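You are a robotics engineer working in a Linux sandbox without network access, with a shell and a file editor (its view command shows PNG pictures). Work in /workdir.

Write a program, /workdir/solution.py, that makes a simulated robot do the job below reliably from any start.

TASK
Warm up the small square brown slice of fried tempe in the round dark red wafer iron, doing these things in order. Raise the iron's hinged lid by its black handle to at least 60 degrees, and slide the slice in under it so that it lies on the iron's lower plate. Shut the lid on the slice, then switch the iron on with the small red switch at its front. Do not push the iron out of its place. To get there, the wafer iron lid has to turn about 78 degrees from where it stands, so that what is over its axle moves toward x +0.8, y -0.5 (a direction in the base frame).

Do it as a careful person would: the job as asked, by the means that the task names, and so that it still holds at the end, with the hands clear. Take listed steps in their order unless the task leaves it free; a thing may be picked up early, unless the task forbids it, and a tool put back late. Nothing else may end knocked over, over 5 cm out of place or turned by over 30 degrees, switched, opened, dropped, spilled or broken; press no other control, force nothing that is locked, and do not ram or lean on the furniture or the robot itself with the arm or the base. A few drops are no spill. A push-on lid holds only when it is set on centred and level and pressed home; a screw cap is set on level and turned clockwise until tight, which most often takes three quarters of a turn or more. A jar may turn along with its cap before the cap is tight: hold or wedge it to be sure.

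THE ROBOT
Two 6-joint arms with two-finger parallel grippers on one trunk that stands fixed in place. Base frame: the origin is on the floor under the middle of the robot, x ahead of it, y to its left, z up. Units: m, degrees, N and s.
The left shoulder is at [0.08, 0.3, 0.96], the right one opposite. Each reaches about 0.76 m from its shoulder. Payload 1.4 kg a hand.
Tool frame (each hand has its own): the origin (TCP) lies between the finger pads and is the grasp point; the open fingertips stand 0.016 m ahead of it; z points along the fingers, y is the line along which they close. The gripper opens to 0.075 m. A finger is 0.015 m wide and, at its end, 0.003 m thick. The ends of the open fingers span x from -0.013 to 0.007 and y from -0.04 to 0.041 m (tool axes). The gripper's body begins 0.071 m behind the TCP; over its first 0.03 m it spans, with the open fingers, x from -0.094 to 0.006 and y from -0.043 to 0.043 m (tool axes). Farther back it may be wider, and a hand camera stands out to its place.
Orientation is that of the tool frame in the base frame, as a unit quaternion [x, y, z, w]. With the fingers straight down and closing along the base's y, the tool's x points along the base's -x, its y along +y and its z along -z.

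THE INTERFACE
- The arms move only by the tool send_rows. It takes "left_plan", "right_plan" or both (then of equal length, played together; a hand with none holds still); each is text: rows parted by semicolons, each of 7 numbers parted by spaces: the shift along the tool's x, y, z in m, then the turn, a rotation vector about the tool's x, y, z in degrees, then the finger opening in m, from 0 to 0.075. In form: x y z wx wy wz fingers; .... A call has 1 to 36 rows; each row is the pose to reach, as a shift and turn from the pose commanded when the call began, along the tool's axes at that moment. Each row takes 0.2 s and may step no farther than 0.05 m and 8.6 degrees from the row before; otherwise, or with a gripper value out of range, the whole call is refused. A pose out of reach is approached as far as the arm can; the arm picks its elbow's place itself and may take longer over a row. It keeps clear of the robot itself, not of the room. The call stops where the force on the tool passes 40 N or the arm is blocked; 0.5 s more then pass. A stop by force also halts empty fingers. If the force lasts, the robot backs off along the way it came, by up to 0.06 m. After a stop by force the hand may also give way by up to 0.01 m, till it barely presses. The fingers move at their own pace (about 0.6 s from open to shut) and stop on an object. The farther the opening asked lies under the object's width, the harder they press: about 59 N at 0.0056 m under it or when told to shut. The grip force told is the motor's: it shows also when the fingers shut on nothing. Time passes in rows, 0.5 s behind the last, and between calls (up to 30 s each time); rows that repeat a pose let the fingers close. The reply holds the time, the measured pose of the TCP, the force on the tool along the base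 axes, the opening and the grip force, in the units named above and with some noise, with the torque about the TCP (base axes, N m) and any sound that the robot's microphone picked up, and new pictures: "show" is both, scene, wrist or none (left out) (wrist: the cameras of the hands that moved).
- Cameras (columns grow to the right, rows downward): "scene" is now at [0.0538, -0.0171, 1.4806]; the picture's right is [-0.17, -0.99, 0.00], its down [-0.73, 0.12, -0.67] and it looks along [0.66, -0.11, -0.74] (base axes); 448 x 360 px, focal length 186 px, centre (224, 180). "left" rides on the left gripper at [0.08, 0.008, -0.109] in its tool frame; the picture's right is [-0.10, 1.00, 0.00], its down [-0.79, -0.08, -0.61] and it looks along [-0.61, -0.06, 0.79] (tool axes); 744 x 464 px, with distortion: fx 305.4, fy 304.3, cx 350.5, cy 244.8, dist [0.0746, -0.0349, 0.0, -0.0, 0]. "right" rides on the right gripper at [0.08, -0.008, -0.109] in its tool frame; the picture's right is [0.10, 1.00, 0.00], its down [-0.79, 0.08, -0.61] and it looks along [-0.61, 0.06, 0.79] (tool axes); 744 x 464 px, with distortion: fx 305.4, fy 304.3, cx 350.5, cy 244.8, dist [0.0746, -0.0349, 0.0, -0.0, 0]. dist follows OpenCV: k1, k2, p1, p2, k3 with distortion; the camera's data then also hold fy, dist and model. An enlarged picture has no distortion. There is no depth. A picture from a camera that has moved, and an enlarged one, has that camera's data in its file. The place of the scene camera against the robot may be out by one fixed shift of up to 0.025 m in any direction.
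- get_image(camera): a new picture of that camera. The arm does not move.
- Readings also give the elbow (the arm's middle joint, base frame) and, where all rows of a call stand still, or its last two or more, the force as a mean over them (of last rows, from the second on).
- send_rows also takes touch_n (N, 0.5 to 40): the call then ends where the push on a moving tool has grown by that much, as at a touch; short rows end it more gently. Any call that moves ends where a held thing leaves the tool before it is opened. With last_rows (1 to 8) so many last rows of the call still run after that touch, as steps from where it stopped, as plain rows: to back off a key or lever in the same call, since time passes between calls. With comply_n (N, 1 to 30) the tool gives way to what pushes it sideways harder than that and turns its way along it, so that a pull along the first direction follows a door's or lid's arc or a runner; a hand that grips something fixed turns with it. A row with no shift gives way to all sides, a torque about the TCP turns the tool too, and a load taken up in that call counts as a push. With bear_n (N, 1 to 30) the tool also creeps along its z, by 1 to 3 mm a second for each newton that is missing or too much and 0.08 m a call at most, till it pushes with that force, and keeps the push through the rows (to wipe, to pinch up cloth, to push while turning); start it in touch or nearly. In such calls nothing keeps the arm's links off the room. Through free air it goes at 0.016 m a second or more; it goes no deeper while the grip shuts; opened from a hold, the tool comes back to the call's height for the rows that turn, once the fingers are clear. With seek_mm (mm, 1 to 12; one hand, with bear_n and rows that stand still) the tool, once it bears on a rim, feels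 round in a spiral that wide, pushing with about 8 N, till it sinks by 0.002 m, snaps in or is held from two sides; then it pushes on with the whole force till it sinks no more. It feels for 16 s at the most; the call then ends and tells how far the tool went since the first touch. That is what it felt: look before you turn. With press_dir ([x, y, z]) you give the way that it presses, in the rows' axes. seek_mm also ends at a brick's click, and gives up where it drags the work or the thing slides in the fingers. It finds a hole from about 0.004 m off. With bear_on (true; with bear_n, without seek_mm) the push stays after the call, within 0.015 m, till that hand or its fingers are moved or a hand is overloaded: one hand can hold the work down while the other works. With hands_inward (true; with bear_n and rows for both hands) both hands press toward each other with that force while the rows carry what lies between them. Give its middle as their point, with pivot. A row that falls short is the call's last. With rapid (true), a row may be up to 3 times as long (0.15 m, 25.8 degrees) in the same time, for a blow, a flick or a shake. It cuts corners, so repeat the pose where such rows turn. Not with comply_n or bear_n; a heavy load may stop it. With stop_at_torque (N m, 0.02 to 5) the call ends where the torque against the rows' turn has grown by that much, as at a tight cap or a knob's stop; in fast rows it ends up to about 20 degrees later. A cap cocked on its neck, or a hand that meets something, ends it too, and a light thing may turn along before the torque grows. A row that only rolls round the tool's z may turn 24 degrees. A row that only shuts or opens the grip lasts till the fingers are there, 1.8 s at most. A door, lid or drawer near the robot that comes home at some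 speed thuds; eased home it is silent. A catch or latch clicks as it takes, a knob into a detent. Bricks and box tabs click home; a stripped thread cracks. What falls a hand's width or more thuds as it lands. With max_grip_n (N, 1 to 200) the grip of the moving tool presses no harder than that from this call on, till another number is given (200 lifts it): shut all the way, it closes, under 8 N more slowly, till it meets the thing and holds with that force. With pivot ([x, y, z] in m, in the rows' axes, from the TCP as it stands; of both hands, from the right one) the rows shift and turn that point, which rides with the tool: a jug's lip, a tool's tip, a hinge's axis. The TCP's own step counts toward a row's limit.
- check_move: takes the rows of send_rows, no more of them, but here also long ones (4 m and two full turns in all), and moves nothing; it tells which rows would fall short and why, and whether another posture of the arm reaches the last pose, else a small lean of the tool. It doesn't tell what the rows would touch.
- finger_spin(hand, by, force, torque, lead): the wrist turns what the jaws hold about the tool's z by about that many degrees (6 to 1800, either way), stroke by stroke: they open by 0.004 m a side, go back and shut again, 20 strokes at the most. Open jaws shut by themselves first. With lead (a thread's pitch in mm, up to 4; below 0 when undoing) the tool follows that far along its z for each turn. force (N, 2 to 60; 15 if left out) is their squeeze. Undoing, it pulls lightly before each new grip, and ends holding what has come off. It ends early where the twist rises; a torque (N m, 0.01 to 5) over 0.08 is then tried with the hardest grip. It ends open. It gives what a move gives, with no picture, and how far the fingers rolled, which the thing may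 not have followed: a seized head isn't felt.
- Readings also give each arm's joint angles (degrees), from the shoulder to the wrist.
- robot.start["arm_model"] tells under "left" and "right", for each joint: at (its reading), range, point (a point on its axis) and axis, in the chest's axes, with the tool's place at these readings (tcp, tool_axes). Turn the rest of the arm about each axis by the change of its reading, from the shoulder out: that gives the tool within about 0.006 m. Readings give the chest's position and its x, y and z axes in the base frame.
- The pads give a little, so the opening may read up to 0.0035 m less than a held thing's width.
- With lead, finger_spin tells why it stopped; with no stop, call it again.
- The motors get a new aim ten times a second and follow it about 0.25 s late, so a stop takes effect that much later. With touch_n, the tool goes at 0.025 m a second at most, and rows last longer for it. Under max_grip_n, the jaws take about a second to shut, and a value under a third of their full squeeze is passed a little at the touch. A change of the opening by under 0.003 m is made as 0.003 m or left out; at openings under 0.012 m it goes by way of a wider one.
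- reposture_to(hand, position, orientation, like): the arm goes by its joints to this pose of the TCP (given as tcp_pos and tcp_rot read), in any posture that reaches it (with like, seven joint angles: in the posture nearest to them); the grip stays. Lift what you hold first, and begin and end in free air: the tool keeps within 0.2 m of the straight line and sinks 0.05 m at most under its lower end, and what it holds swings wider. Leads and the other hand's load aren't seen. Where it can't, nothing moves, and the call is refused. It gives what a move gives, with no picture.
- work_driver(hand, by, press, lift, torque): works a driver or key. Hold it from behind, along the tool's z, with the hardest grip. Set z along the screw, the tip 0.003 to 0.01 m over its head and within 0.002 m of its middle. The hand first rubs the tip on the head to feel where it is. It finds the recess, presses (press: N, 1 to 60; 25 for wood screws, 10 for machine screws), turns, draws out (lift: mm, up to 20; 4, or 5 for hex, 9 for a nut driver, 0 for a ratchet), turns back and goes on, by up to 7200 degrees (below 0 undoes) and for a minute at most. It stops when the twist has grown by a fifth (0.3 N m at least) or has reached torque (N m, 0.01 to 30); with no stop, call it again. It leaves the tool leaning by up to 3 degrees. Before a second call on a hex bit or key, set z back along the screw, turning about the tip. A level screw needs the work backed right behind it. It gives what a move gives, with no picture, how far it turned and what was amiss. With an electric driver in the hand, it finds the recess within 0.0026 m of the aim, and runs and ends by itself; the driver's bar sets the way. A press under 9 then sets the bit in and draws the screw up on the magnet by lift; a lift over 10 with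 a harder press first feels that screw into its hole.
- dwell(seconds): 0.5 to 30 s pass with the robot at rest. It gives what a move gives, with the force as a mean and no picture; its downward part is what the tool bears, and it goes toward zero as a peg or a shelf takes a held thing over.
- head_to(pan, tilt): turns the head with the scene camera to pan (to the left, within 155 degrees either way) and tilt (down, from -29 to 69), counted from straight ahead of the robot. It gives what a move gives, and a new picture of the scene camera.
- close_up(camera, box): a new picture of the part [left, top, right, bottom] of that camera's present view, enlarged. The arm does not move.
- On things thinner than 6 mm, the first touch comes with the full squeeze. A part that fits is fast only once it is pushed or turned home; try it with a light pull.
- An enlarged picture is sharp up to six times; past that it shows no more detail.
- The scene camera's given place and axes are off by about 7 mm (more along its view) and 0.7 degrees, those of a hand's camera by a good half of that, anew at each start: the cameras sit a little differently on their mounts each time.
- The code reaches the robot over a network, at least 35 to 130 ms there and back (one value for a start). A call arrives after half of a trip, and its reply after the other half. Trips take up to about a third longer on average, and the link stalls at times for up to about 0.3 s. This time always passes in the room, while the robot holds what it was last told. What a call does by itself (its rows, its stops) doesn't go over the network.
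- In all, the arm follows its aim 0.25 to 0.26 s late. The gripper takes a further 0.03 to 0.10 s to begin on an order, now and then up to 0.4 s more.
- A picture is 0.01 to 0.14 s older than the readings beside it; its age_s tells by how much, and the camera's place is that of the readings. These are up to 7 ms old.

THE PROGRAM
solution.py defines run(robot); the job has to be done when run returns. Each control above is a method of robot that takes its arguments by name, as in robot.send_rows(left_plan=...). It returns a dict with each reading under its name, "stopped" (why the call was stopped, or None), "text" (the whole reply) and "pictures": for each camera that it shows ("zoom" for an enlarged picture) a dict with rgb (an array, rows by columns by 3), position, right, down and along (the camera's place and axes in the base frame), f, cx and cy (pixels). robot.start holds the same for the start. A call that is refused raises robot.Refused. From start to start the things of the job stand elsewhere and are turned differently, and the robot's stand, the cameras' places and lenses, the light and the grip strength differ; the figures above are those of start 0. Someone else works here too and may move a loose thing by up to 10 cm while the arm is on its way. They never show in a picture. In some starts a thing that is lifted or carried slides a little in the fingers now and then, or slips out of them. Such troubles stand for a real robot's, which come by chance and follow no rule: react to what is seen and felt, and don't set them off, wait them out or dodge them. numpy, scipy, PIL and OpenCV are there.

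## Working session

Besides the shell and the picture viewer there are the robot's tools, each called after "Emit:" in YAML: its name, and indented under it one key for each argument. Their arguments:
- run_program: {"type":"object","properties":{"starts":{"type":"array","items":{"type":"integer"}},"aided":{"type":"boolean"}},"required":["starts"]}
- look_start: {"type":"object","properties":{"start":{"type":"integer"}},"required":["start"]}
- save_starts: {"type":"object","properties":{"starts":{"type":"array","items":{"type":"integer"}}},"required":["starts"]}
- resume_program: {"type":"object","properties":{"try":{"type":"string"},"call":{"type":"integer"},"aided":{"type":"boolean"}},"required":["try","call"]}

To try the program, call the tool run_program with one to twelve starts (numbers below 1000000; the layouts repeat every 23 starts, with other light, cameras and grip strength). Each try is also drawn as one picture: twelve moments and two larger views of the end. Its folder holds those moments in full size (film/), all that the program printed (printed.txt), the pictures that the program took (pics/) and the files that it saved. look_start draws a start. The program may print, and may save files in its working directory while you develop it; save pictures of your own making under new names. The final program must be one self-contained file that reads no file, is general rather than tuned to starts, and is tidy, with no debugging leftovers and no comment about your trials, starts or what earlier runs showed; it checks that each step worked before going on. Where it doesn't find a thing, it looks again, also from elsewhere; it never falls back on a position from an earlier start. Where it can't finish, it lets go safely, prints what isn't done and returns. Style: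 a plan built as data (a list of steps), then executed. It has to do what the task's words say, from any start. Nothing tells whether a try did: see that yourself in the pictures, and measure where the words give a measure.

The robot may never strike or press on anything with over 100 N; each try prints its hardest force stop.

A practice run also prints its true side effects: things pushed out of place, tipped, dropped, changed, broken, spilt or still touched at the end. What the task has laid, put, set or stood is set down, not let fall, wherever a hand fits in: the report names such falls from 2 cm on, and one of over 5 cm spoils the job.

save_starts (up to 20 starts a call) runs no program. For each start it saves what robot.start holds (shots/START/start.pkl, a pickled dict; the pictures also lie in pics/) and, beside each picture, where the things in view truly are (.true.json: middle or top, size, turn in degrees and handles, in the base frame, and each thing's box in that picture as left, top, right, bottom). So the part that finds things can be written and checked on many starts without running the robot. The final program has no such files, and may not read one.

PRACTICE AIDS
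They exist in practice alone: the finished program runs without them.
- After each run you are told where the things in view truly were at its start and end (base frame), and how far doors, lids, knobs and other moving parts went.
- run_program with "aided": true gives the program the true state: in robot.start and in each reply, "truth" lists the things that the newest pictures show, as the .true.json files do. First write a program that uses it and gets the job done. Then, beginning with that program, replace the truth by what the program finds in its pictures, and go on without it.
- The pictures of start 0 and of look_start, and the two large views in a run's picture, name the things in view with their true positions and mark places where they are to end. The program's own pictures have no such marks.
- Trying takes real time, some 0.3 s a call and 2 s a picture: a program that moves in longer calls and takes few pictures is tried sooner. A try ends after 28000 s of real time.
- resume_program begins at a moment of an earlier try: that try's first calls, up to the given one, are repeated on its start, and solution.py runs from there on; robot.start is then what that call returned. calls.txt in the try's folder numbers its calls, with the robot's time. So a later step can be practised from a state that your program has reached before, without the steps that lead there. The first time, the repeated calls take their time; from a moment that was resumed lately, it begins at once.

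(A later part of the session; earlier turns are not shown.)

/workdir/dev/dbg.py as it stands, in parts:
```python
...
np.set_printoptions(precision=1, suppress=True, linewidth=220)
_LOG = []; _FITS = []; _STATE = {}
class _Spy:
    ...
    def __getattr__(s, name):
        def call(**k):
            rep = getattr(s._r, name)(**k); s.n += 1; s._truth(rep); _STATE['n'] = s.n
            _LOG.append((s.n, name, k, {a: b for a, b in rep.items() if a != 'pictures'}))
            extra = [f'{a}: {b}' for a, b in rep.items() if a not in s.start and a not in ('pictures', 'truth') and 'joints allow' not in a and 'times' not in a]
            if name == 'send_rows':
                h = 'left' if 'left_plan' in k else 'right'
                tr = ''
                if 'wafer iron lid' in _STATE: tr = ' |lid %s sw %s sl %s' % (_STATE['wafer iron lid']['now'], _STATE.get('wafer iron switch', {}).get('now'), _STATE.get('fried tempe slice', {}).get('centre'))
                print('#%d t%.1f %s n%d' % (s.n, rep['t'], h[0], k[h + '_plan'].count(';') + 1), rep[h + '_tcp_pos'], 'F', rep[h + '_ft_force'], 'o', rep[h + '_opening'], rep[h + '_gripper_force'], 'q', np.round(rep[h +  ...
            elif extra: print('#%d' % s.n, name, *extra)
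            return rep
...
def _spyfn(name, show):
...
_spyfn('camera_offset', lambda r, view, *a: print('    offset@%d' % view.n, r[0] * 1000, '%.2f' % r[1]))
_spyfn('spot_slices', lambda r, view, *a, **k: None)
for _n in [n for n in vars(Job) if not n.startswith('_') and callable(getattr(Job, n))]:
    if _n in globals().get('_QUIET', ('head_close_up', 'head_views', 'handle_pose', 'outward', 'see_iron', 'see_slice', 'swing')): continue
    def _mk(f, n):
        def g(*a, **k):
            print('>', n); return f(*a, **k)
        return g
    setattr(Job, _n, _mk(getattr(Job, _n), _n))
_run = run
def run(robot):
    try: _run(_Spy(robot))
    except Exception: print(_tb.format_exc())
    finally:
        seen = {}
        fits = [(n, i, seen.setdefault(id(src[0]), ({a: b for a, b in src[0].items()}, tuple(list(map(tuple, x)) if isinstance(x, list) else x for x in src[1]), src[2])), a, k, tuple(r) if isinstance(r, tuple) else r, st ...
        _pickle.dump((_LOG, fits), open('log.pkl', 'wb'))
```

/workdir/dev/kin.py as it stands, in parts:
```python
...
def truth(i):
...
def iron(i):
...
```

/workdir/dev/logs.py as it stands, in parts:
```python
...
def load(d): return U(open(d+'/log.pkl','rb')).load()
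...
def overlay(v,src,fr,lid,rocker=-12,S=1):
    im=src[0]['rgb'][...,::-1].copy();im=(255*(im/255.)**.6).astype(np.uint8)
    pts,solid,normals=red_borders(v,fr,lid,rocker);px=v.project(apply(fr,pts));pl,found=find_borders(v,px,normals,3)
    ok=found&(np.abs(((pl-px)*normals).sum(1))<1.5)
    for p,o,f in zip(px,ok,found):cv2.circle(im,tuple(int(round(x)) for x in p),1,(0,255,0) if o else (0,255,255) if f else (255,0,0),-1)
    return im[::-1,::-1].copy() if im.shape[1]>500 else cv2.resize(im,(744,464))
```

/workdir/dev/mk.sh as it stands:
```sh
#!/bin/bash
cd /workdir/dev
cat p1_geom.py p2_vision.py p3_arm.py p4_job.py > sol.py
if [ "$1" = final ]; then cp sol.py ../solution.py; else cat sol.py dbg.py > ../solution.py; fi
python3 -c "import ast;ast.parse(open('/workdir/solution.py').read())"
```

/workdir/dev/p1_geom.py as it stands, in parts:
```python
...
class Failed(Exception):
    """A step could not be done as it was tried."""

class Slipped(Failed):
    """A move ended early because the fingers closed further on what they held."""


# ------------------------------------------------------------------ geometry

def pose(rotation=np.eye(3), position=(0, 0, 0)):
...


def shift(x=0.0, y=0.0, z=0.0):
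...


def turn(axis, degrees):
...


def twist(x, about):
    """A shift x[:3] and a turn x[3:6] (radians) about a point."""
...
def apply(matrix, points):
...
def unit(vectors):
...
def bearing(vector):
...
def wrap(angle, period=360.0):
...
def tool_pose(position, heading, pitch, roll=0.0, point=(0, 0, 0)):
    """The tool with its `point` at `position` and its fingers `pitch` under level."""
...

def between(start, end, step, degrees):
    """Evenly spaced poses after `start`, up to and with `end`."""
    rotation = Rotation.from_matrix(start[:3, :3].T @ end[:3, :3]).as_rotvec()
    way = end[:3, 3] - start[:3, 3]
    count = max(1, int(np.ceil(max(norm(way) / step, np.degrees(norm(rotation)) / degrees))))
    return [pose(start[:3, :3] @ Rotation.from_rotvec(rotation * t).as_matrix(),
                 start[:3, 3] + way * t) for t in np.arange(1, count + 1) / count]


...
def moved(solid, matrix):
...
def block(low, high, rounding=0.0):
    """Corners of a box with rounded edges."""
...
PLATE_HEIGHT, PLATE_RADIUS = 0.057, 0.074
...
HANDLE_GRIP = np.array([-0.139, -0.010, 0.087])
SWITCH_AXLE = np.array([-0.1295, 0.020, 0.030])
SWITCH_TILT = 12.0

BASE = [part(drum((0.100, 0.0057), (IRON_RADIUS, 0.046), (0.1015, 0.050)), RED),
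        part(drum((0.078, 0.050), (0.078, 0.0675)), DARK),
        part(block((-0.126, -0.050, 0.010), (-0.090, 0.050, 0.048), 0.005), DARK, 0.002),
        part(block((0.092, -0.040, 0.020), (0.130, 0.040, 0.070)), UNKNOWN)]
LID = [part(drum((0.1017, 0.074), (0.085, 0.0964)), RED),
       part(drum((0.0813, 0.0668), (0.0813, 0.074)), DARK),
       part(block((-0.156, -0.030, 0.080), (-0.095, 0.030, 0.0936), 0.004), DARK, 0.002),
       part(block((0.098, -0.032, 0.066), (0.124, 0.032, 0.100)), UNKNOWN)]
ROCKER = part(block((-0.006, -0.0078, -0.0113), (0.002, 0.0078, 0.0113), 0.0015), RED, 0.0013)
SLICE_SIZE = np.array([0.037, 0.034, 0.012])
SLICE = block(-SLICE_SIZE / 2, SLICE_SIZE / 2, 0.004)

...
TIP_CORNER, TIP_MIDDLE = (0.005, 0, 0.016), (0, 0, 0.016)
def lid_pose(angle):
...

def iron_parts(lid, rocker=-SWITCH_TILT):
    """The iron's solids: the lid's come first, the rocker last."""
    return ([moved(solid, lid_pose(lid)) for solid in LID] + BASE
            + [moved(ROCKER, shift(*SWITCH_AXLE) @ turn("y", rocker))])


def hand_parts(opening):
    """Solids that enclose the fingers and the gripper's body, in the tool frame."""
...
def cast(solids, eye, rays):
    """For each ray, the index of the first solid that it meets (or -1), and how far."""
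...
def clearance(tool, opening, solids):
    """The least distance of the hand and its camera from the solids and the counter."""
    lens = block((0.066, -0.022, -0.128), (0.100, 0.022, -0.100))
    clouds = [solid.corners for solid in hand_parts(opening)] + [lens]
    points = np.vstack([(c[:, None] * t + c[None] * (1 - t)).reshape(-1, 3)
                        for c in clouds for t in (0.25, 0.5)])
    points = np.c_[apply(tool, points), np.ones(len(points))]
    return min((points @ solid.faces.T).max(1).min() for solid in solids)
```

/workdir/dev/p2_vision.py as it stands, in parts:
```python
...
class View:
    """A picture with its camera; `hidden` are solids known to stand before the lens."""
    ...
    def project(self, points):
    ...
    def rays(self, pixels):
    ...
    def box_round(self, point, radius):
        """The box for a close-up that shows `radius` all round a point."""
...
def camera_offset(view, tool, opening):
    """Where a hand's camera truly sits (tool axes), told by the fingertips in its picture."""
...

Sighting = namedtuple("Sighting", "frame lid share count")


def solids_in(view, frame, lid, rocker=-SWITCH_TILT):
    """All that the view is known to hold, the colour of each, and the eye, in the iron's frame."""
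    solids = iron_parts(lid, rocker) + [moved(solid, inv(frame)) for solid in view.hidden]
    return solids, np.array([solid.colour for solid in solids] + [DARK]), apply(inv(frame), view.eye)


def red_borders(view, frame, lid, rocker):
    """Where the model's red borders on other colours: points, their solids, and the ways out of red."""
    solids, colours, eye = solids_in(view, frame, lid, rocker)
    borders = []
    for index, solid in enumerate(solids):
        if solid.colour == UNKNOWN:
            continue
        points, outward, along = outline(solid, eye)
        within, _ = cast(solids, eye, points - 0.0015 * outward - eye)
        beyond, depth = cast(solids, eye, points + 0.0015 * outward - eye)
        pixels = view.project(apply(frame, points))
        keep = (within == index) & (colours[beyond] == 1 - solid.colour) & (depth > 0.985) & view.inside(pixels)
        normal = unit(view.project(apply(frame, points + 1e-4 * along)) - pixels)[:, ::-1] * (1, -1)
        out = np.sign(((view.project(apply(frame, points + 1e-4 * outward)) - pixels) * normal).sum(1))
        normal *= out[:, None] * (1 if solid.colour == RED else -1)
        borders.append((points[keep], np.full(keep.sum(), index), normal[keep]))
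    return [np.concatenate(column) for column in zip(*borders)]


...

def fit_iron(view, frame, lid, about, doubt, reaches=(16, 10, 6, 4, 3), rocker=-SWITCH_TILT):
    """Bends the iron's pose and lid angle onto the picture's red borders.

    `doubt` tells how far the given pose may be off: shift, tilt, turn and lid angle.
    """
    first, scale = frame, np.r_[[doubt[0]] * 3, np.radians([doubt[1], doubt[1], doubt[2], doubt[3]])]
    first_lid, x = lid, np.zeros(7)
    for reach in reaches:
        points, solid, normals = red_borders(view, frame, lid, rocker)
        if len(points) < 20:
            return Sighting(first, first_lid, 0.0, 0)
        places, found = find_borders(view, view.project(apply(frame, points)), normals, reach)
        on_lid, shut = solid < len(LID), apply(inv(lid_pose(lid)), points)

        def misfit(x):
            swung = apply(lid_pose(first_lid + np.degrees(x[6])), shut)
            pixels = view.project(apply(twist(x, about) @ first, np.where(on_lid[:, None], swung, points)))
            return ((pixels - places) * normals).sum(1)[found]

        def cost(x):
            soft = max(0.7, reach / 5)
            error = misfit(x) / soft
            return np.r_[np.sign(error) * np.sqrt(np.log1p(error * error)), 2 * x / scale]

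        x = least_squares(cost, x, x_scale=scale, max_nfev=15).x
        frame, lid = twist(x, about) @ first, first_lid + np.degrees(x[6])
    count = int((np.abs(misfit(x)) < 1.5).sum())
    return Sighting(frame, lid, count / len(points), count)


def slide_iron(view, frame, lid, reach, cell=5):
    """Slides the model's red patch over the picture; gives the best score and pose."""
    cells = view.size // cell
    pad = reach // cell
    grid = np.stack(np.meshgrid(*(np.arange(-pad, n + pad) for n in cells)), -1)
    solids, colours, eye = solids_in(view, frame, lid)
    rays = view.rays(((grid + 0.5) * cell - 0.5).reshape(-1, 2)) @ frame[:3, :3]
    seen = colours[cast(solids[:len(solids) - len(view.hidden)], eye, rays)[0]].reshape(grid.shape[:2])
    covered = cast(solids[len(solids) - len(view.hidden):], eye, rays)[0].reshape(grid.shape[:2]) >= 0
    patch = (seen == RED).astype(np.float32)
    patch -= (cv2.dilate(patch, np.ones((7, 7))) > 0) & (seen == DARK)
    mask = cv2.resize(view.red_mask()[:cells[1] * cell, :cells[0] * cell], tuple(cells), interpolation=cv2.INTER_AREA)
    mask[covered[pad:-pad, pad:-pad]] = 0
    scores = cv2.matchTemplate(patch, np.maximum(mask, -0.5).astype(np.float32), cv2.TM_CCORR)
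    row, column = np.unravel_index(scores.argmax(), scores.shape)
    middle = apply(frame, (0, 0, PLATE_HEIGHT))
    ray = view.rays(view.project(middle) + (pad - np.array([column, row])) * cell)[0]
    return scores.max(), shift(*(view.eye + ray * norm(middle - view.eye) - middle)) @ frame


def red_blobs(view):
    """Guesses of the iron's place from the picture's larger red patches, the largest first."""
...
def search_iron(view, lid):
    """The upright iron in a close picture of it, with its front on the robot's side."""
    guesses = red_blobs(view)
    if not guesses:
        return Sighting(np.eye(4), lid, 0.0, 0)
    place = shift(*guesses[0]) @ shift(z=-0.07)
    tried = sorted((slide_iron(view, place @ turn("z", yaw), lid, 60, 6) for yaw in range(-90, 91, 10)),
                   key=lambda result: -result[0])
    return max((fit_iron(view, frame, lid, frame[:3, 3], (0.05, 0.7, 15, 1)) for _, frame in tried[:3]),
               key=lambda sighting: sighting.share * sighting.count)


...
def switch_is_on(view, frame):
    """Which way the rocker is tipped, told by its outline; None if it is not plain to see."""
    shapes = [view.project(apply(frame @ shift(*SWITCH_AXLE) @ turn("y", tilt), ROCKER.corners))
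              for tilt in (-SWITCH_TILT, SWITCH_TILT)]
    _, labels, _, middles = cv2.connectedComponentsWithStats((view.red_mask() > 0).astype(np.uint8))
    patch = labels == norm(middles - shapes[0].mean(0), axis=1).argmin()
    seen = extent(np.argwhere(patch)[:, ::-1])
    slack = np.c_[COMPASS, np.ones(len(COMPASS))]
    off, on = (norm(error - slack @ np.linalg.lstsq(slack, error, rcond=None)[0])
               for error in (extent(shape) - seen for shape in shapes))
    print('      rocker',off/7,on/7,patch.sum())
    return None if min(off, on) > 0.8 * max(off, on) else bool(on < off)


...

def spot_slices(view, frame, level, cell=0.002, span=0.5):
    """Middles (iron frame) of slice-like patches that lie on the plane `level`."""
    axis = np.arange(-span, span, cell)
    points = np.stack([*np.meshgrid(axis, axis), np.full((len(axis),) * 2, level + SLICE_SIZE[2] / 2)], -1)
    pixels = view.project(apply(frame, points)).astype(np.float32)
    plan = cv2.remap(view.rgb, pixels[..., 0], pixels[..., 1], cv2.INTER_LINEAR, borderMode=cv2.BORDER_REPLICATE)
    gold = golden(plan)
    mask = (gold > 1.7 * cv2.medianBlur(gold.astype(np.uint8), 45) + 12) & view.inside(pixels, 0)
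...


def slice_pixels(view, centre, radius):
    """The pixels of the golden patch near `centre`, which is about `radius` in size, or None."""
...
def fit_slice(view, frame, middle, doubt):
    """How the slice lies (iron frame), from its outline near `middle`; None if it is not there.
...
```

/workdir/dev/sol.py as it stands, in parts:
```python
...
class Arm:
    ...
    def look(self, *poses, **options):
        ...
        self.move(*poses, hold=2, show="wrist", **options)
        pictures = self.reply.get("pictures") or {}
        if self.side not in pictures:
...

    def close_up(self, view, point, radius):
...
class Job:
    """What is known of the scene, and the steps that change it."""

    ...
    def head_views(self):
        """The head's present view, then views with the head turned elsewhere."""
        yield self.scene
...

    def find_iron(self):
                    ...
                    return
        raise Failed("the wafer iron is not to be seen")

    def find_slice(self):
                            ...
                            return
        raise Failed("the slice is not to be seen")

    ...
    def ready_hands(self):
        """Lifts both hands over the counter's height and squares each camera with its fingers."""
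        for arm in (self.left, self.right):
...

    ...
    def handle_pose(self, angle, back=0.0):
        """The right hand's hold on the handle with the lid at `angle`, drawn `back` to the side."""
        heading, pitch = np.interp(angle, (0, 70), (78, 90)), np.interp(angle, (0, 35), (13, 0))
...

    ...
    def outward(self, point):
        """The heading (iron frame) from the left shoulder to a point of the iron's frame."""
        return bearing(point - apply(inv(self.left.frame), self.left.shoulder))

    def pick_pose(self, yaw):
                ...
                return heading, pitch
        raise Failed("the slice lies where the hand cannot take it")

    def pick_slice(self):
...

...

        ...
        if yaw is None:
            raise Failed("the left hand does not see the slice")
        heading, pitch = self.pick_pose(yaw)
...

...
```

View /workdir/viz/a.png

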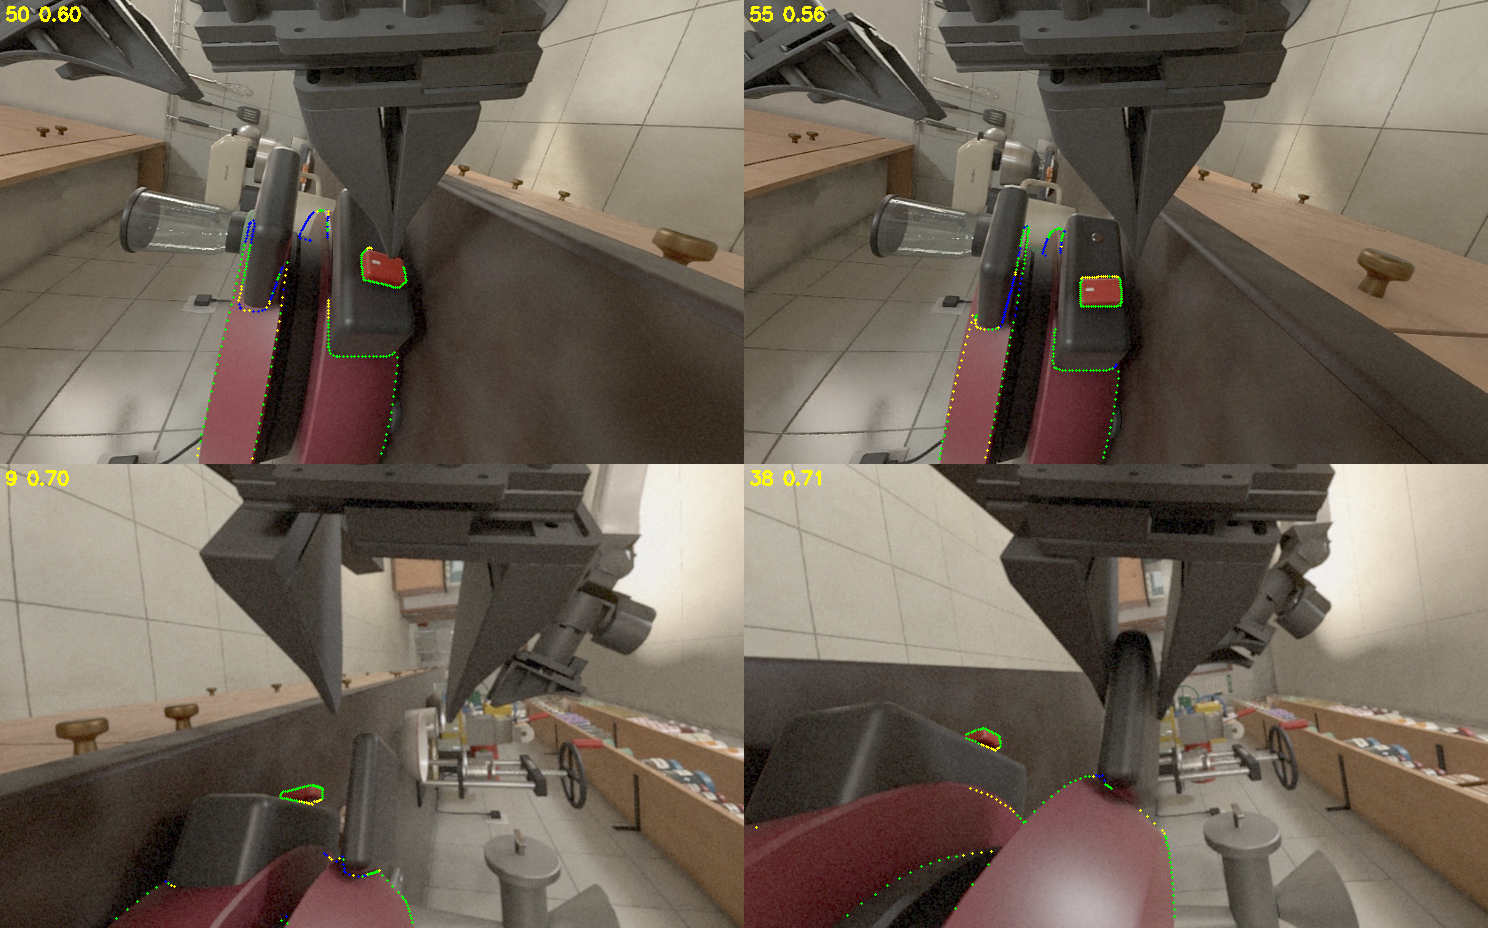

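```bash
cd /workdir/dev; python3 - <<'E'
s=open('p1_geom.py').read()
s=s.replace('''

class Slipped(Failed):
    """A move ended early because the fingers closed further on what they held."""
''','')
s=s.replace('''"""The least distance of the hand and its camera from the solids and the counter."""''','''"""The least distance of the hand and its camera from the solids."""''')
s=s.replace('''def between(start, end, step, degrees):
    """Evenly spaced poses after `start`, up to and with `end`."""
''','''def distance(first, second):
    return norm((first - second)[:3, 3])


def between(start, end, step, degrees=7.0):
    """Evenly spaced poses after `start`, up to and with `end`."""
''')
open('p1_geom.py','w').write(s)
s=open('p2_vision.py').read()
s=s.replace('''    count = int((np.abs(misfit(x)) < 1.5).sum())
''','''    millimetre = 0.001 * view.focal[0] / norm(apply(frame, points[found]) - view.eye, axis=1)
    count = int((np.abs(misfit(x)) < np.maximum(1.5, millimetre)).sum())
''')
s=s.replace("    print('      rocker',off/7,on/7,patch.sum())\n","")
s=s.replace('''def spot_slices(view, frame, level, cell=0.002, span=0.5):
    """Middles (iron frame) of slice-like patches that lie on the plane `level`."""
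    axis = np.arange(-span, span, cell)
    points = np.stack([*np.meshgrid(axis, axis), np.full((len(axis),) * 2, level + SLICE_SIZE[2] / 2)], -1)
''','''def spot_slices(view, frame, height, cell=0.002, span=0.45):
    """Middles (iron frame) of slice-like patches, taken to lie at `height`."""
    axis = np.arange(-span, span, cell)
    points = np.stack([*np.meshgrid(axis, axis), np.full((len(axis),) * 2, height)], -1)
''')
s+='''

def find_slices(view, frame, height=HALF_THICKNESS):
    """The slices in a picture, on the counter or on the iron, the best fitting first."""
    eye, found = apply(inv(frame), view.eye), []
    for spot in spot_slices(view, frame, height):
        on_counter, on_iron = (eye + (spot - eye) * (level + HALF_THICKNESS - eye[2]) / (spot - eye)[2]
                               for level in (0.0, PLATE_HEIGHT))
        covered = cast(BASE, eye, (on_counter - eye)[None])[1][0] < 1
        middle = on_iron if covered else on_counter
        lying = fit_slice(view, frame, middle, (0.03, 0.003))
        if lying:
            found.append(lying._replace(middle=middle))
    return sorted(found, key=lambda lying: lying.misfit)
'''
open('p2_vision.py','w').write(s)
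s=open('p1_geom.py').read()
s=s.replace("SLICE = block(","HALF_THICKNESS = SLICE_SIZE[2] / 2\nSLICE = block(")
open('p1_geom.py','w').write(s)
E
cat > p3_arm.py <<'E'
# ---------------------------------------------------------------------- arms

WIDE = 0.075
JOINT_MARGIN = np.array([[3, 3], [3, 3], [26, 3], [3, 3], [6, 6], [5, 5]])


class Joints:
    """An arm's chain of joints, to tell which poses it can reach with room to spare."""

    def __init__(self, start, side):
        model = start["arm_model"][side]
        moving = [i for i, (low, high) in enumerate(model["range"]) if high > low]
        chest = pose(np.array(start["chest axes"]).T, start["chest position"])
        self.angles = np.array(model["at"])[moving]
        self.limits = np.array(model["range"])[moving] + JOINT_MARGIN * (1, -1)
        self.pivots = apply(chest, np.array(model["point"])[moving])
        self.axes = unit(np.array(model["axis"])[moving] @ chest[:3, :3].T)
        self.tool = chest @ pose(np.array(model["tool_axes"]).T, model["tcp"])
        self.shoulder = self.pivots[0]

    def nearest(self, target):
        """The target itself if it is in reach, else the reachable pose next to it."""
        angles = self.angles.copy()
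        angles[0] += bearing(target[:3, 3] - self.shoulder) * np.sign(self.axes[0, 2])
        for _ in range(30):
            chain, placed = np.eye(4), []
            for pivot, axis, angle in zip(self.pivots, self.axes, np.radians(angles - self.angles)):
                placed.append((apply(chain, pivot), chain[:3, :3] @ axis))
                chain = chain @ twist(np.r_[0, 0, 0, axis * angle], pivot)
            tool = chain @ self.tool
            error = np.r_[(target - tool)[:3, 3],
                          0.1 * Rotation.from_matrix(target[:3, :3] @ tool[:3, :3].T).as_rotvec()]
            if norm(error) < 0.0005:
                return target
            jacobian = np.array([np.r_[np.cross(axis, tool[:3, 3] - pivot), 0.1 * axis] for pivot, axis in placed]).T
            pull = jacobian.T @ error
            jacobian[:, np.where(pull < 0, angles <= self.limits[:, 0], angles >= self.limits[:, 1])] = 0
            step = np.linalg.solve(jacobian.T @ jacobian + 1e-4 * np.eye(6), jacobian.T @ error)
            angles = np.clip(angles + np.clip(np.degrees(step), -15, 15), *self.limits.T)
        return tool

    def reach(self, target):
        return self.nearest(target) is target


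class Arm:
    """One arm with its gripper and camera."""

    def __init__(self, robot, side):
        self.robot, self.side, self.reply = robot, side, robot.start
        self.joints = Joints(robot.start, side)
        self.command = self.tool
        self.opening = WIDE
        self.least_gap = None        # set while the fingers are shut on something
        self.offset = np.zeros(3)    # of the camera from its given place, in tool axes
        self.frame = None            # the iron's pose in this arm's readings

    @property
    def tool(self):
        return pose(Rotation.from_quat(self.reply[self.side + "_tcp_rot"]).as_matrix(),
                    self.reply[self.side + "_tcp_pos"])

    @property
    def gap(self):
        return self.reply[self.side + "_opening"]

    @property
    def holding(self):
        return self.least_gap is not None and self.gap > self.least_gap

    @property
    def lag(self):
        """The shift by which the command now stands beyond the tool."""
        return shift(*(self.command - self.tool)[:3, 3])

    def near_body(self, forward, height, heading, pitch):
        """A pose `forward` of the shoulder and `height` above it."""
        return tool_pose(self.joints.shoulder + (forward, 0, height), heading, pitch)

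    def _send(self, rows, **options):
        """One call of send_rows; tells why it ended early, if it did."""
        plan = []
        for target in rows:
            local = inv(self.command) @ target
            row = (*local[:3, 3], *Rotation.from_matrix(local[:3, :3]).as_rotvec(degrees=True), self.opening)
            plan.append(" ".join(f"{value:.5f}" for value in row))
        self.reply = self.robot.send_rows(**{self.side + "_plan": "; ".join(plan)}, **options)
        why = self.reply["stopped"] or ("out of reach" if "out of reach" in self.reply["text"] else None)
        self.command = self.tool if why else rows[-1]
        return why

    def _close(self, **options):
        """Keeps the hand still until the closing fingers have come to rest."""
        for _ in range(6):
            before = self.gap
            self._send([self.command] * 3, **options)
            if abs(self.gap - before) < 0.0006:
                break

    def move(self, *poses, opening=None, step=0.035, hold=1, **options):
        """Goes through the poses on straight lines, `step` a row, and rests `hold` rows."""
        self.opening = self.opening if opening is None else opening
        path = [self.command]
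        for target in poses:
            path += between(path[-1], target, step)
        path = [self.joints.nearest(target) for target in path[1:]] or path
        path += path[-1:] * hold
        while path:
            rows, batch = [self.command], path[:18]
            for target in batch:
                rows += between(rows[-1], target, 0.045, 8.0)
            why = self._send(rows[1:], **options)
            done = len(batch)
            if why and "left the tool" in why and self.least_gap:
                done = 1 + int(np.argmin([distance(target, self.tool) for target in batch]))
                self._close()
            elif why:
                raise Failed(f"the {self.side} arm fell short: {why}")
            if self.least_gap and not self.holding:
                raise Failed(f"the {self.side} hand lost its hold")
            path = path[done:]

    def grip(self, force, least_gap, most_gap):
        """Shuts the fingers on a thing that leaves them between the two gaps."""
        self.opening = 0.0
        self._close(max_grip_n=force)
        if not least_gap < self.gap < most_gap:
            raise Failed(f"the {self.side} hand missed its hold")
        self.least_gap = least_gap

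    def release(self, opening):
        self.least_gap = None
        self.move(opening=opening, hold=2)

    def look(self, *poses, **options):
        """Moves, comes to rest and takes a picture."""
        self.move(*poses, hold=2, **options)
        picture = self.robot.get_image(camera=self.side)["pictures"][self.side]
        hand = [moved(solid, self.tool) for solid in hand_parts(max(self.gap, 0))]
        return View(picture, self.tool[:3, :3] @ self.offset, hand)

    def withdraw(self):
        """Backs out along the fingers, rises, and comes to rest near the body."""
        rest = self.near_body(0.30, 0.14, 0, 45)
        if distance(rest, self.command) > 0.1:
            back = self.command @ shift(z=-0.07)
            self.move(back, step=0.02, hold=0)
            self.move(shift(z=max(rest[2, 3] - 0.06 - back[2, 3], 0)) @ back, rest)


E
cat > p4_job.py <<'E'
# ----------------------------------------------------------------------- job

LID_OPEN, LID_ENOUGH, LID_SHUT = 77.0, 66.0, 3.0
HANDLE_FORCE, HANDLE_GAPS, HANDLE_OPENING = 7.0, (0.008, 0.034), 0.05
SLICE_FORCE, SLICE_GAPS = 3.5, (0.022, 0.052)
PICK_PITCH = 46.0
CARRY_HEIGHT = 0.09


def on_plate(middle):
    return norm(middle[:2]) < PLATE_RADIUS - norm(SLICE_SIZE[:2]) / 2 and middle[2] > PLATE_HEIGHT


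class Job:
    """What is known of the scene, and the steps that change it."""

    def __init__(self, robot):
        self.robot = robot
        self.left, self.right = Arm(robot, "left"), Arm(robot, "right")
        self.scene = View(robot.start["pictures"]["scene"])
        self.frame = None       # the iron's pose as the head sees it
        self.lid = 0.0
        self.slice = None       # its middle in the iron's frame, where it was last seen
        self.picked_at = None   # the left hand's pose when it took the slice
        self.switched_on = False

    # -- looking with the head

    def head_close_up(self, point, radius):
        reply = self.robot.close_up(camera="scene", box=self.scene.box_round(point, radius))
        return View(reply["pictures"]["zoom"])

    def head_views(self):
        """The head's present view, then views with the head turned elsewhere."""
        pan, tilt = self.robot.start["head pan, tilt"]
        for aside, down in ((0, 0), (25, 0), (-25, 0), (0, -18), (0, 14)):
            reply = self.robot.head_to(pan=pan + aside, tilt=min(tilt + down, 68))
            self.scene = View(reply["pictures"]["scene"])
            yield self.scene

    def note_iron(self, sighting):
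        """Keeps the head's sighting, and shifts what the hands know by as much."""
        for arm in (self.left, self.right):
            arm.frame = sighting.frame if self.frame is None else arm.frame @ inv(self.frame) @ sighting.frame
        self.frame, self.lid = sighting.frame, sighting.lid

    def find_iron(self):
        for view in self.head_views():
            for guess in red_blobs(view):
                close = self.head_close_up(guess, 0.2)
                for lid in sorted({self.lid, 0, 25, 50, 75, 95}, key=lambda angle: abs(angle - self.lid)):
                    sighting = search_iron(close, lid)
                    if sighting.share > 0.72 and sighting.count > 100:
                        return self.note_iron(sighting)
        raise Failed("the wafer iron is not to be seen")

    def watch_iron(self):
        """Measures the iron's place and its lid's angle anew."""
        view = self.head_close_up(apply(self.frame, (0, 0, 0.1)), 0.2)
        sighting = fit_iron(view, self.frame, self.lid, self.frame[:3, 3], (0.01, 0.3, 3, 15), FAR_SEARCH)
        if sighting.share > 0.65:
            self.note_iron(sighting)
        else:
            self.find_iron()

    def find_slice(self):
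        for _ in self.head_views():
            for sideways in (0.1, -0.1, 0.3):
                close = self.head_close_up(apply(self.frame, (-0.08, sideways, 0)), 0.2)
                for lying in find_slices(close, self.frame):
                    self.slice = lying.middle
                    return
        raise Failed("the slice is not to be seen")

    # -- looking with a hand

    def ready_hands(self):
        """Lifts both hands over the counter's height and squares each camera with its fingers."""
        for arm in (self.left, self.right):
            arm.move(shift(z=0.08) @ arm.command, arm.near_body(0.27, 0.11, 0, 65), opening=WIDE, hold=0)
            for heading, pitch in ((0, 25), (-15, 12), (15, 12), (0, 0)):
                view = arm.look(arm.near_body(0.36, 0.16, heading, pitch))
                offset, agreement = camera_offset(view, arm.tool, arm.gap)
                if agreement > 0.6:
                    arm.offset = arm.offset + offset
                    break

    def sight_iron(self, arm, viewpoint):
        """Finds the iron with a hand's camera from `viewpoint` (iron frame) or from near it."""
        for back, aside in ((0, 0), (0.05, 0), (0.05, 12), (0.05, -12)):
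            view = arm.look(arm.frame @ viewpoint @ shift(z=-back) @ turn("x", aside))
            starts = [slide_iron(view, arm.frame @ turn("z", yaw), self.lid, 90)[1] for yaw in (0, -10, 10)]
            best = max((fit_iron(view, start, self.lid, arm.tool[:3, 3], (0.025, 6, 6, 1), FAR_SEARCH)
                        for start in starts), key=lambda sighting: sighting.share * min(sighting.count, 150))
            if best.share > 0.65 and best.count > 100:
                arm.frame = best.frame
                return view
        raise Failed(f"the {arm.side} hand does not see the iron")

    def track_iron(self, arm, view, lid_doubt=1.0):
        """Refines what a hand knows of the iron; gives the lid's angle, or None if it is lost."""
        for reaches in (NEAR_SEARCH, FAR_SEARCH):
            sighting = fit_iron(view, arm.frame, self.lid, arm.tool[:3, 3], (0.006, 1.5, 1.5, lid_doubt), reaches)
            if sighting.share > 0.55 and sighting.count > 40:
                arm.frame = sighting.frame
                return sighting.lid
        return None

    def home_in(self, arm, target, see, tolerance):
        """Brings the tool to `target()` (iron frame), looking again after each correction."""
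        for _ in range(4):
            see(arm.look(arm.lag @ arm.frame @ target(), step=0.008))
            error = np.abs(target() - inv(arm.frame) @ arm.tool)[:3, 3]
            if (error < tolerance).all():
                return
        if (error > 2 * np.array(tolerance)).any():
            raise Failed(f"the {arm.side} hand does not get to its place")

    # -- the lid

    def handle_pose(self, angle, back=0.0):
        """The right hand's hold on the handle with the lid at `angle`, drawn `back` to the side."""
        heading, pitch = np.interp(angle, (0, 70), (78, 90)), np.interp(angle, (0, 35), (13, 0))
        hold = tool_pose(HANDLE_GRIP, heading, pitch, -90) @ shift(-0.15 * back, 0, -back)
        return self.right.frame @ lid_pose(angle) @ hold

    def take_handle(self):
        arm = self.right
        if distance(arm.tool, self.handle_pose(self.lid)) > 0.04:
            self.sight_iron(arm, tool_pose((-0.138, -0.12, 0.162), 80, 50))
            arm.move(shift(z=0.045) @ self.handle_pose(self.lid, 0.065), opening=HANDLE_OPENING, hold=0)
            self.track_iron(arm, arm.look(self.handle_pose(self.lid, 0.055), step=0.02))
            arm.move(self.handle_pose(self.lid), step=0.015)
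        arm.grip(HANDLE_FORCE, *HANDLE_GAPS)

    def swing(self, start, end):
        angles = np.linspace(start, end, int(abs(end - start) / 3) + 2)[1:]
        self.right.move(*(self.handle_pose(angle) for angle in angles))

    def raise_lid(self):
        """Swings the lid up; the open fingers stay round the handle, so that it cannot fall."""
        self.take_handle()
        self.swing(self.lid, LID_OPEN)
        self.lid = LID_OPEN
        self.right.release(HANDLE_OPENING)

    def lid_is_open(self):
        self.watch_iron()
        return self.lid > LID_ENOUGH

    def shut_lid(self):
        """Swings the lid down and eases it over the last degrees, by eye."""
        arm, aim = self.right, min(self.lid, 8.0)
        self.take_handle()
        self.swing(self.lid, aim)
        self.lid = aim
        for _ in range(5):
            seen = self.track_iron(arm, arm.look(), lid_doubt=6)
            self.lid = self.lid if seen is None else seen
            if self.lid < 2:
                break
            drop = min(self.lid - 0.5, 6)
            self.swing(aim, aim - drop)
            aim, self.lid = aim - drop, self.lid - drop
        self.clear_right()

    def lid_is_shut(self):
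        self.watch_iron()
        return self.lid < LID_SHUT

    # -- the slice

    def outward(self, point):
        """The heading (iron frame) from the left shoulder to a point of the iron's frame."""
        return bearing(point - apply(inv(self.left.frame), self.left.joints.shoulder))

    def over_slice(self, heading, pitch, height=0.0, back=0.0):
        """The hand with its fingertips `height` over the slice's underside, drawn `back`."""
        corner = self.slice + (0, 0, height - HALF_THICKNESS)
        return tool_pose(corner, heading, pitch, point=TIP_CORNER) @ shift(z=-back)

    def choose_grasp(self, yaw):
        """Heading, pitch and opening to take the slice: square to it, in reach and clear of the iron."""
        solids = [solid for solid in iron_parts(self.lid) if solid.corners[:, 2].max() > self.slice[2] + HALF_THICKNESS]
        headings = self.outward(self.slice) + np.arange(-45, 76, 5)
        options = sorted((abs(wrap(heading - yaw, 90)) + 0.25 * abs(heading - headings.mean())
                          + 1.5 * abs(pitch - PICK_PITCH) + 600 * (0.065 - opening), heading, pitch, opening)
                         for heading in headings for pitch in PICK_PITCH + np.array([0, -4, 10])
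                         for opening in (0.065, 0.05))
        for room in (0.004, -0.002):
            for _, heading, pitch, opening in options:
                way = [self.over_slice(heading, pitch, 0.002), self.over_slice(heading, pitch, 0.015, 0.06)]
                if all(clearance(hand, opening, solids) > room and self.left.joints.reach(self.left.frame @ hand)
                       for hand in way):
                    return heading, pitch, opening
        raise Failed("the slice lies where the hand cannot take it")

    def track_slice(self, view):
        lying = fit_slice(view, self.left.frame, self.slice, (0.006, 0.004))
        if lying is None or norm(lying.middle - self.slice) > 0.025:
            raise Failed("the slice is no longer where it was")
        self.slice = lying.middle

    def pick_slice(self):
        arm = self.left
        view = self.sight_iron(arm, self.over_slice(self.outward(self.slice) - 8, 50, 0.01, 0.13))
        seen = [lying for lying in find_slices(view, arm.frame, self.slice[2])
                if norm(lying.middle - self.slice) < 0.15]
        if not seen:
            raise Failed("the left hand does not see the slice")
        self.slice = seen[0].middle
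        heading, pitch, opening = self.choose_grasp(seen[0].yaw)
        for height, back in ((0.015, 0.06), (0.012, 0.02)):
            self.track_slice(arm.look(arm.frame @ self.over_slice(heading, pitch, height, back),
                                      opening=opening, step=0.02))
        self.home_in(arm, lambda: self.over_slice(heading, pitch, 0.002), self.track_slice, (0.007, 0.007, 0.0025))
        arm.grip(SLICE_FORCE, *SLICE_GAPS)
        self.picked_at, self.slice = arm.command, None
        arm.move(shift(z=0.02) @ arm.command, step=0.01)

    def choose_place(self):
        """The hand's pose with its fingertips on the plate, as near the middle as it reaches."""
        arm, heading = self.left, self.outward(np.zeros(3))
        options = sorted((PICK_PITCH - pitch + 500 * short, short, pitch)
                         for short in np.arange(0, 0.0351, 0.005) for pitch in np.arange(PICK_PITCH, 33, -2))
        for _, short, pitch in options:
            hold = tool_pose(apply(turn("z", heading), (-short, 0, PLATE_HEIGHT)), heading, pitch, point=TIP_CORNER)
            if arm.joints.reach(arm.frame @ shift(z=0.02) @ hold):
                break
        return hold

    def overhang(self, view):
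        """How far the held slice hangs below the fingertips."""
        arm = self.left
        corner = apply(arm.tool, TIP_CORNER)
        away = norm(corner - view.eye)
        pixels = slice_pixels(view, view.project(corner), 0.025 * view.focal[0] / away)
        if pixels is None:
            return 0.0
        near_side = view.eye + view.rays(pixels) * (away - 0.015)
        return float(np.clip(((corner - near_side) @ arm.frame[:3, 2]).max(), 0, 0.012))

    def place_slice(self):
        arm, hold = self.left, self.choose_place()
        corner = apply(inv(arm.frame) @ arm.command, TIP_CORNER)
        arm.move(arm.frame @ shift(z=max(CARRY_HEIGHT - corner[2], 0)) @ inv(arm.frame) @ arm.command, step=0.02, hold=0)
        for short, height in ((0.13, CARRY_HEIGHT), (0.02, CARRY_HEIGHT - 0.005), (0.0, PLATE_HEIGHT + 0.018)):
            before = shift(*-short * unit(hold[:2, 2]), height - PLATE_HEIGHT)
            view = arm.look(arm.frame @ before @ hold, step=0.02)
            if self.track_iron(arm, view) is None:
                raise Failed("the left hand has lost sight of the iron")
            hold = self.choose_place()
        hold = shift(z=0.001 + self.overhang(view)) @ hold
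        self.home_in(arm, lambda: hold, lambda view: self.track_iron(arm, view), (0.015, 0.015, 0.003))
        arm.release(min(arm.gap + 0.022, WIDE))
        view = arm.look(arm.frame @ shift(z=0.01) @ hold @ shift(z=-0.06), step=0.015)
        self.track_iron(arm, view)
        lying = fit_slice(view, arm.frame, apply(hold, TIP_CORNER), (0.03, 0.004))
        self.slice = lying.middle if lying else None

    def load_slice(self):
        if not self.left.holding:
            self.find_slice()
            if on_plate(self.slice):
                return
            self.pick_slice()
        self.place_slice()
        self.left.withdraw()

    def slice_is_on_plate(self):
        if self.slice is None or not on_plate(self.slice):
            self.find_slice()
        return on_plate(self.slice)

    # -- the switch

    def switch_on(self):
        """Pushes the rocker's raised half with the shut fingertips, a little at a time, until it clicks."""
        arm = self.left

        def before(back, height=0.0):
            return tool_pose(SWITCH_TOUCH + (0, 0, height), -5, 18, 90, TIP_MIDDLE) @ shift(z=-back)

        def see(view):
            if self.track_iron(arm, view) is None:
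                raise Failed("the left hand has lost sight of the iron")
            return switch_is_on(view, arm.frame)

        arm.move(arm.frame @ before(0.08, 0.06), opening=0.0, max_grip_n=20, hold=0)
        self.sight_iron(arm, before(0.065, 0.015))
        self.switched_on = see(arm.look(arm.frame @ before(0.035), step=0.015))
        if not self.switched_on:
            self.home_in(arm, lambda: before(0.011), see, (0.004, 0.003, 0.0018))
            lag, clicked = arm.lag, False
            for depth in np.arange(-0.002, 0.0161, 0.002):
                arm.move(lag @ arm.frame @ before(-depth), step=0.004)
                clicked = "click" in (self.reply_sound(arm))
                astray = apply(inv(arm.frame) @ arm.tool, TIP_MIDDLE) - SWITCH_TOUCH
                if clicked or (np.abs(astray) > (0.01, 0.009, 0.006)).any():
                    break
            seen = see(arm.look(arm.command @ shift(z=-0.04 - depth), step=0.015))
            self.switched_on = clicked if seen is None else seen
        arm.withdraw()

    def reply_sound(self, arm):
        return str(arm.reply.get("heard", ""))

    def iron_is_on(self):
        return self.switched_on and self.lid_is_shut()

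    # -- letting go

    def clear_right(self):
        self.right.release(HANDLE_OPENING)
        self.right.withdraw()

    def clear_left(self):
        """Takes the left hand out of the way; a slice that it holds stays in it."""
        arm = self.left
        if not arm.holding:
            arm.release(max(arm.opening, min(arm.gap + 0.022, WIDE)))
        arm.withdraw()

    def put_slice_back(self):
        arm = self.left
        if arm.holding:
            arm.withdraw()
            arm.move(shift(z=0.1) @ self.picked_at, hold=0)
            arm.move(self.picked_at, step=0.015)
            arm.release(0.065)


# ---------------------------------------------------------------------- plan

Step = namedtuple("Step", "aim action check recovery tries")

PLAN = [
    Step("find the wafer iron", Job.find_iron, None, [], 1),
    Step("find the slice", Job.find_slice, None, [], 1),
    Step("get the hands ready", Job.ready_hands, None, [], 2),
    Step("raise the lid", Job.raise_lid, Job.lid_is_open, [Job.clear_right, Job.watch_iron], 4),
    Step("lay the slice on the plate", Job.load_slice, Job.slice_is_on_plate, [Job.clear_left, Job.watch_iron], 8),
    Step("shut the lid", Job.shut_lid, Job.lid_is_shut, [Job.clear_right, Job.watch_iron], 3),
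    Step("switch the iron on", Job.switch_on, Job.iron_is_on, [Job.clear_left, Job.watch_iron], 4),
]
LET_GO = [Job.put_slice_back, Job.clear_left, Job.clear_right]


def attempt(job, action):
    """Runs one action or check, and tells whether it went well."""
    try:
        return action(job) is not False
    except (Failed, job.robot.Refused) as trouble:
        print(f"  {trouble}")
        return False


def carry_out(job, step):
    for _ in range(step.tries):
        if attempt(job, step.action) and (step.check is None or attempt(job, lambda job: bool(step.check(job)))):
            return True
        for action in step.recovery:
            attempt(job, action)
    return False


def run(robot):
    job = Job(robot)
    for index, step in enumerate(PLAN):
        if not carry_out(job, step):
            for action in LET_GO:
                attempt(job, action)
            print("Not done: " + "; ".join(rest.aim for rest in PLAN[index:]) + ".")
            return
        print(f"Done: {step.aim}.")
E
python3 - <<'E'
s=open('p2_vision.py').read()
s=s.replace('''Sighting = namedtuple("Sighting", "frame lid share count")
''','''Sighting = namedtuple("Sighting", "frame lid share count")
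NEAR_SEARCH, FAR_SEARCH = (16, 10, 6, 4, 3), (28, 20, 14, 10, 6, 4, 3)
''')
s=s.replace("doubt, reaches=(16, 10, 6, 4, 3), rocker=-SWITCH_TILT):","doubt, reaches=NEAR_SEARCH):")
s=s.replace("red_borders(view, frame, lid, rocker)","red_borders(view, frame, lid)")
s=s.replace("def solids_in(view, frame, lid, rocker=-SWITCH_TILT):","def solids_in(view, frame, lid):")
s=s.replace("iron_parts(lid, rocker)","iron_parts(lid)").replace("solids_in(view, frame, lid, rocker)","solids_in(view, frame, lid)")
s=s.replace("(0.05, 0.7, 15, 1))","(0.05, 0.7, 15, 10 if lid else 1))")
s=s.replace("view.project(apply(frame @ shift(*SWITCH_AXLE) @ turn(\"y\", tilt), ROCKER.corners))\n              for tilt in (-SWITCH_TILT, SWITCH_TILT)]","view.project(apply(frame, rocker(tilt).corners)) for tilt in (-SWITCH_TILT, SWITCH_TILT)]")
open('p2_vision.py','w').write(s)
s=open('p1_geom.py').read()
s=s.replace('''def iron_parts(lid, rocker=-SWITCH_TILT):
    """The iron's solids: the lid's come first, the rocker last."""
    return ([moved(solid, lid_pose(lid)) for solid in LID] + BASE
            + [moved(ROCKER, shift(*SWITCH_AXLE) @ turn("y", rocker))])
''','''def rocker(tilt):
    return moved(ROCKER, shift(*SWITCH_AXLE) @ turn("y", tilt))


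def iron_parts(lid):
    """The solids of the iron while it is switched off; the lid's come first."""
    return [moved(solid, lid_pose(lid)) for solid in LID] + BASE + [rocker(-SWITCH_TILT)]
''')
s=s.replace("SWITCH_TILT = 12.0\n","SWITCH_TOUCH = np.array([-0.135, 0.020, 0.0355])\nSWITCH_TILT = 12.0\n")
open('p1_geom.py','w').write(s)
s=open('logs.py').read()
s=s.replace("red_borders(v,fr,lid,rocker)","red_borders(v,fr,lid)")
open('logs.py','w').write(s)
s=open('dbg.py').read()
s=s.replace("('head_close_up', 'head_views', 'handle_pose', 'outward', 'see_iron', 'see_slice', 'swing')","('head_close_up', 'head_views', 'handle_pose', 'outward', 'swing', 'note_iron', 'track_iron', 'track_slice', 'over_slice', 'reply_sound', 'choose_place', 'sight_iron')")
s=s.replace("print('>', n); return f(*a, **k)","r = f(*a, **k); print('<', n, '' if r is None else r); return r")
s=s.replace("and 'times' not in a]","and 'times' not in a and 'mean force' not in a and 'stopped in' not in a]")
s=s.replace("_spyfn('spot_slices'","_spyfn('switch_is_on', lambda r, view, *a: print('    switch@%d' % view.n, r))\n_spyfn('spot_slices'")
s=s.replace("_run = run\n","PLAN = [st._replace(action=getattr(Job, st.action.__name__), check=st.check and getattr(Job, st.check.__name__)) for st in PLAN]\n_run = run\n")
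s=s.replace("    finally:\n","    finally:\n        print(' \\n' * 1200)\n")
open('dbg.py','w').write(s)
E
./mk.sh
cat > t.py <<'E'
from sol import *
import pickle,kin,time
np.set_printoptions(precision=0,suppress=True,linewidth=200)
def frame_true(i):
    p,u,v=kin.iron(i);return shift(p[0],p[1],0.868)@turn('z',bearing(-u))@shift(-0.112)
class R:pass
for i in range(23):
    r=R();r.start=pickle.load(open(f'../shots/{i}/start.pkl','rb'));j=Job(r);F=frame_true(i);j.left.frame=j.right.frame=F
    L,A=j.left,j.right;sl=kin.truth(i)['fried tempe slice'];j.slice=apply(inv(F),sl['centre']);j.lid=77
    b=lambda a,*T:''.join('y' if a.joints.reach(t) else '(%.0f)'%(1000*distance(a.joints.nearest(t),t)) for t in T)
    bf=lambda back,h=0:F@tool_pose(SWITCH_TOUCH + (0, 0, h), -5, 18, 90, TIP_MIDDLE) @ shift(z=-back)
    t0=time.time();hd,p,o=j.choose_grasp(sl['yaw']-bearing(F[:,0]));H=j.choose_place();t0=time.time()-t0
    pl=(apply(H,TIP_CORNER)*1000,round(np.degrees(np.arcsin(-H[2,2]))),b(L,*[F@shift(*-s*unit(H[:2,2]),h-PLATE_HEIGHT)@H for s,h in((.13,.09),(.02,.085),(0,.075))]))
    print(i,b(A,F@tool_pose((-0.138,-0.12,0.162),80,50),shift(z=0.045)@j.handle_pose(0,0.065),j.handle_pose(0,0.055),j.handle_pose(0)@shift(z=-.07),*[j.handle_pose(a) for a in(-4,0,20,40,60,77)]),
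      b(L,F@j.over_slice(j.outward(j.slice)-8,50,.01,.13)),round(hd-j.outward(j.slice)),round(wrap(hd-sl['yaw']+bearing(F[:,0]),90)),p,o,pl,b(L,bf(.08,.06),bf(.065,.015),bf(.035),bf(0),bf(.11)),'%.1fs'%t0)
E
python3 t.py
```

```text
0 yyyyyyyyyy y 40 -1 46.0 0.065 (array([ 0.,  0., 57.]), 42, 'yyy') yyyyy 0.1s
1 yyyyyyyyyy y 25 -3 46.0 0.065 (array([ 0.,  0., 57.]), 46, 'yyy') yyyyy 0.0s
2 yyyyyyyyyy y 10 0 46.0 0.065 (array([ 0.,  0., 57.]), 46, 'yyy') yyyyy 0.0s
3 yyyyyyyyyy y 40 -1 46.0 0.065 (array([ 0.,  0., 57.]), 44, 'yyy') yyyyy 0.0s
4 yyyyyyyyyy y 15 -2 46.0 0.065 (array([ 0.,  0., 57.]), 46, 'yyy') yyyyy 0.0s
5 yyyyyyyyyy y 25 0 46.0 0.065 (array([ 0.,  0., 57.]), 44, 'yyy') yyyyy 0.0s
6 yyyyyyyyyy y 50 1 46.0 0.065 (array([ 0.,  0., 57.]), 44, 'yyy') yyyyy 0.0s
7 yyyyyyyyyy y -30 1 46.0 0.065 (array([ 0.,  0., 57.]), 36, 'yyy') yyyyy 0.2s
8 yyyyyyyyyy y 55 0 46.0 0.065 (array([ 0.,  0., 57.]), 46, 'yyy') yyyyy 0.0s
9 yyyyyyyyyy y -25 1 46.0 0.065 (array([ 0.,  0., 57.]), 46, 'yyy') yyyyy 0.0s
10 yyyyyyyyyy y -30 1 46.0 0.065 (array([ 0.,  0., 57.]), 46, 'yyy') yyyyy 0.0s
11 yyyyyyyyyy y -5 0 46.0 0.065 (array([ 0.,  0., 57.]), 40, 'yyy') yyyyy 0.1s
12 yyyyyyyyyy y 25 -1 46.0 0.065 (array([-20.,   4.,  57.]), 34, 'yyy') yyyyy 0.5s
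13 yyyyyyyyyy y -5 3 46.0 0.065 (array([ 0.,  0., 57.]), 38, 'yyy') yyyyy 0.1s
14 yyyyyyyyyy y 15 -2 46.0 0.065 (array([ 0.,  0., 57.]), 46, 'yyy') yyyyy 0.0s
15 yyyyyyyyyy y 55 -1 46.0 0.065 (array([ 0.,  0., 57.]), 44, 'yyy') yyyyy 0.0s
16 yyyyyyyyyy y 55 0 46.0 0.065 (array([ 0.,  0., 57.]), 42, 'yyy') yyyyy 0.0s
17 yyyyyyyyyy y -30 1 46.0 0.065 (array([ 0.,  0., 57.]), 34, 'yyy') yyyyy 0.2s
18 yyyyyyyyyy y -20 2 46.0 0.065 (array([ 0.,  0., 57.]), 44, 'yyy') yyyyy 0.0s
19 yy(0)(1)yyyyyy y 15 3 46.0 0.065 (array([ 0.,  0., 57.]), 36, 'yyy') yyyyy 0.2s
20 yyyyyyyyyy y 5 0 46.0 0.065 (array([ 0.,  0., 57.]), 46, 'yyy') yyyyy 0.0s
21 yyyyyyyyyy y 20 -2 46.0 0.065 (array([ 0.,  0., 57.]), 46, 'yyy') yyyyy 0.0s
22 yyyyyyyyyy y 35 -2 46.0 0.065 (array([ 0.,  0., 57.]), 46, 'yyy') yyyyy 0.0s
```

```bash
cd /workdir/dev; python3 - <<'E'
s=open('dbg.py').read()
s=s.replace("        print(' \\n' * 1200)\n","        open('log.txt', 'w').write('\\n'.join(_TEXT) + '\\n')\n")
s=s.replace("print(","_log(")
s=s.replace("_LOG = []; _FITS","""_TEXT = []; _print = print
def _log(*a): _TEXT.append(' '.join(str(x) for x in a))
def print(*a):
    _log('!!', *a)
    if not str(a[0]).startswith('Done'): _print(*a)
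_LOG = []; _FITS""")
s=s.replace("except Exception: _log(_tb.format_exc())","except Exception: print(_tb.format_exc())")
open('dbg.py','w').write(s)
E
./mk.sh
```

```text
(no output)
```

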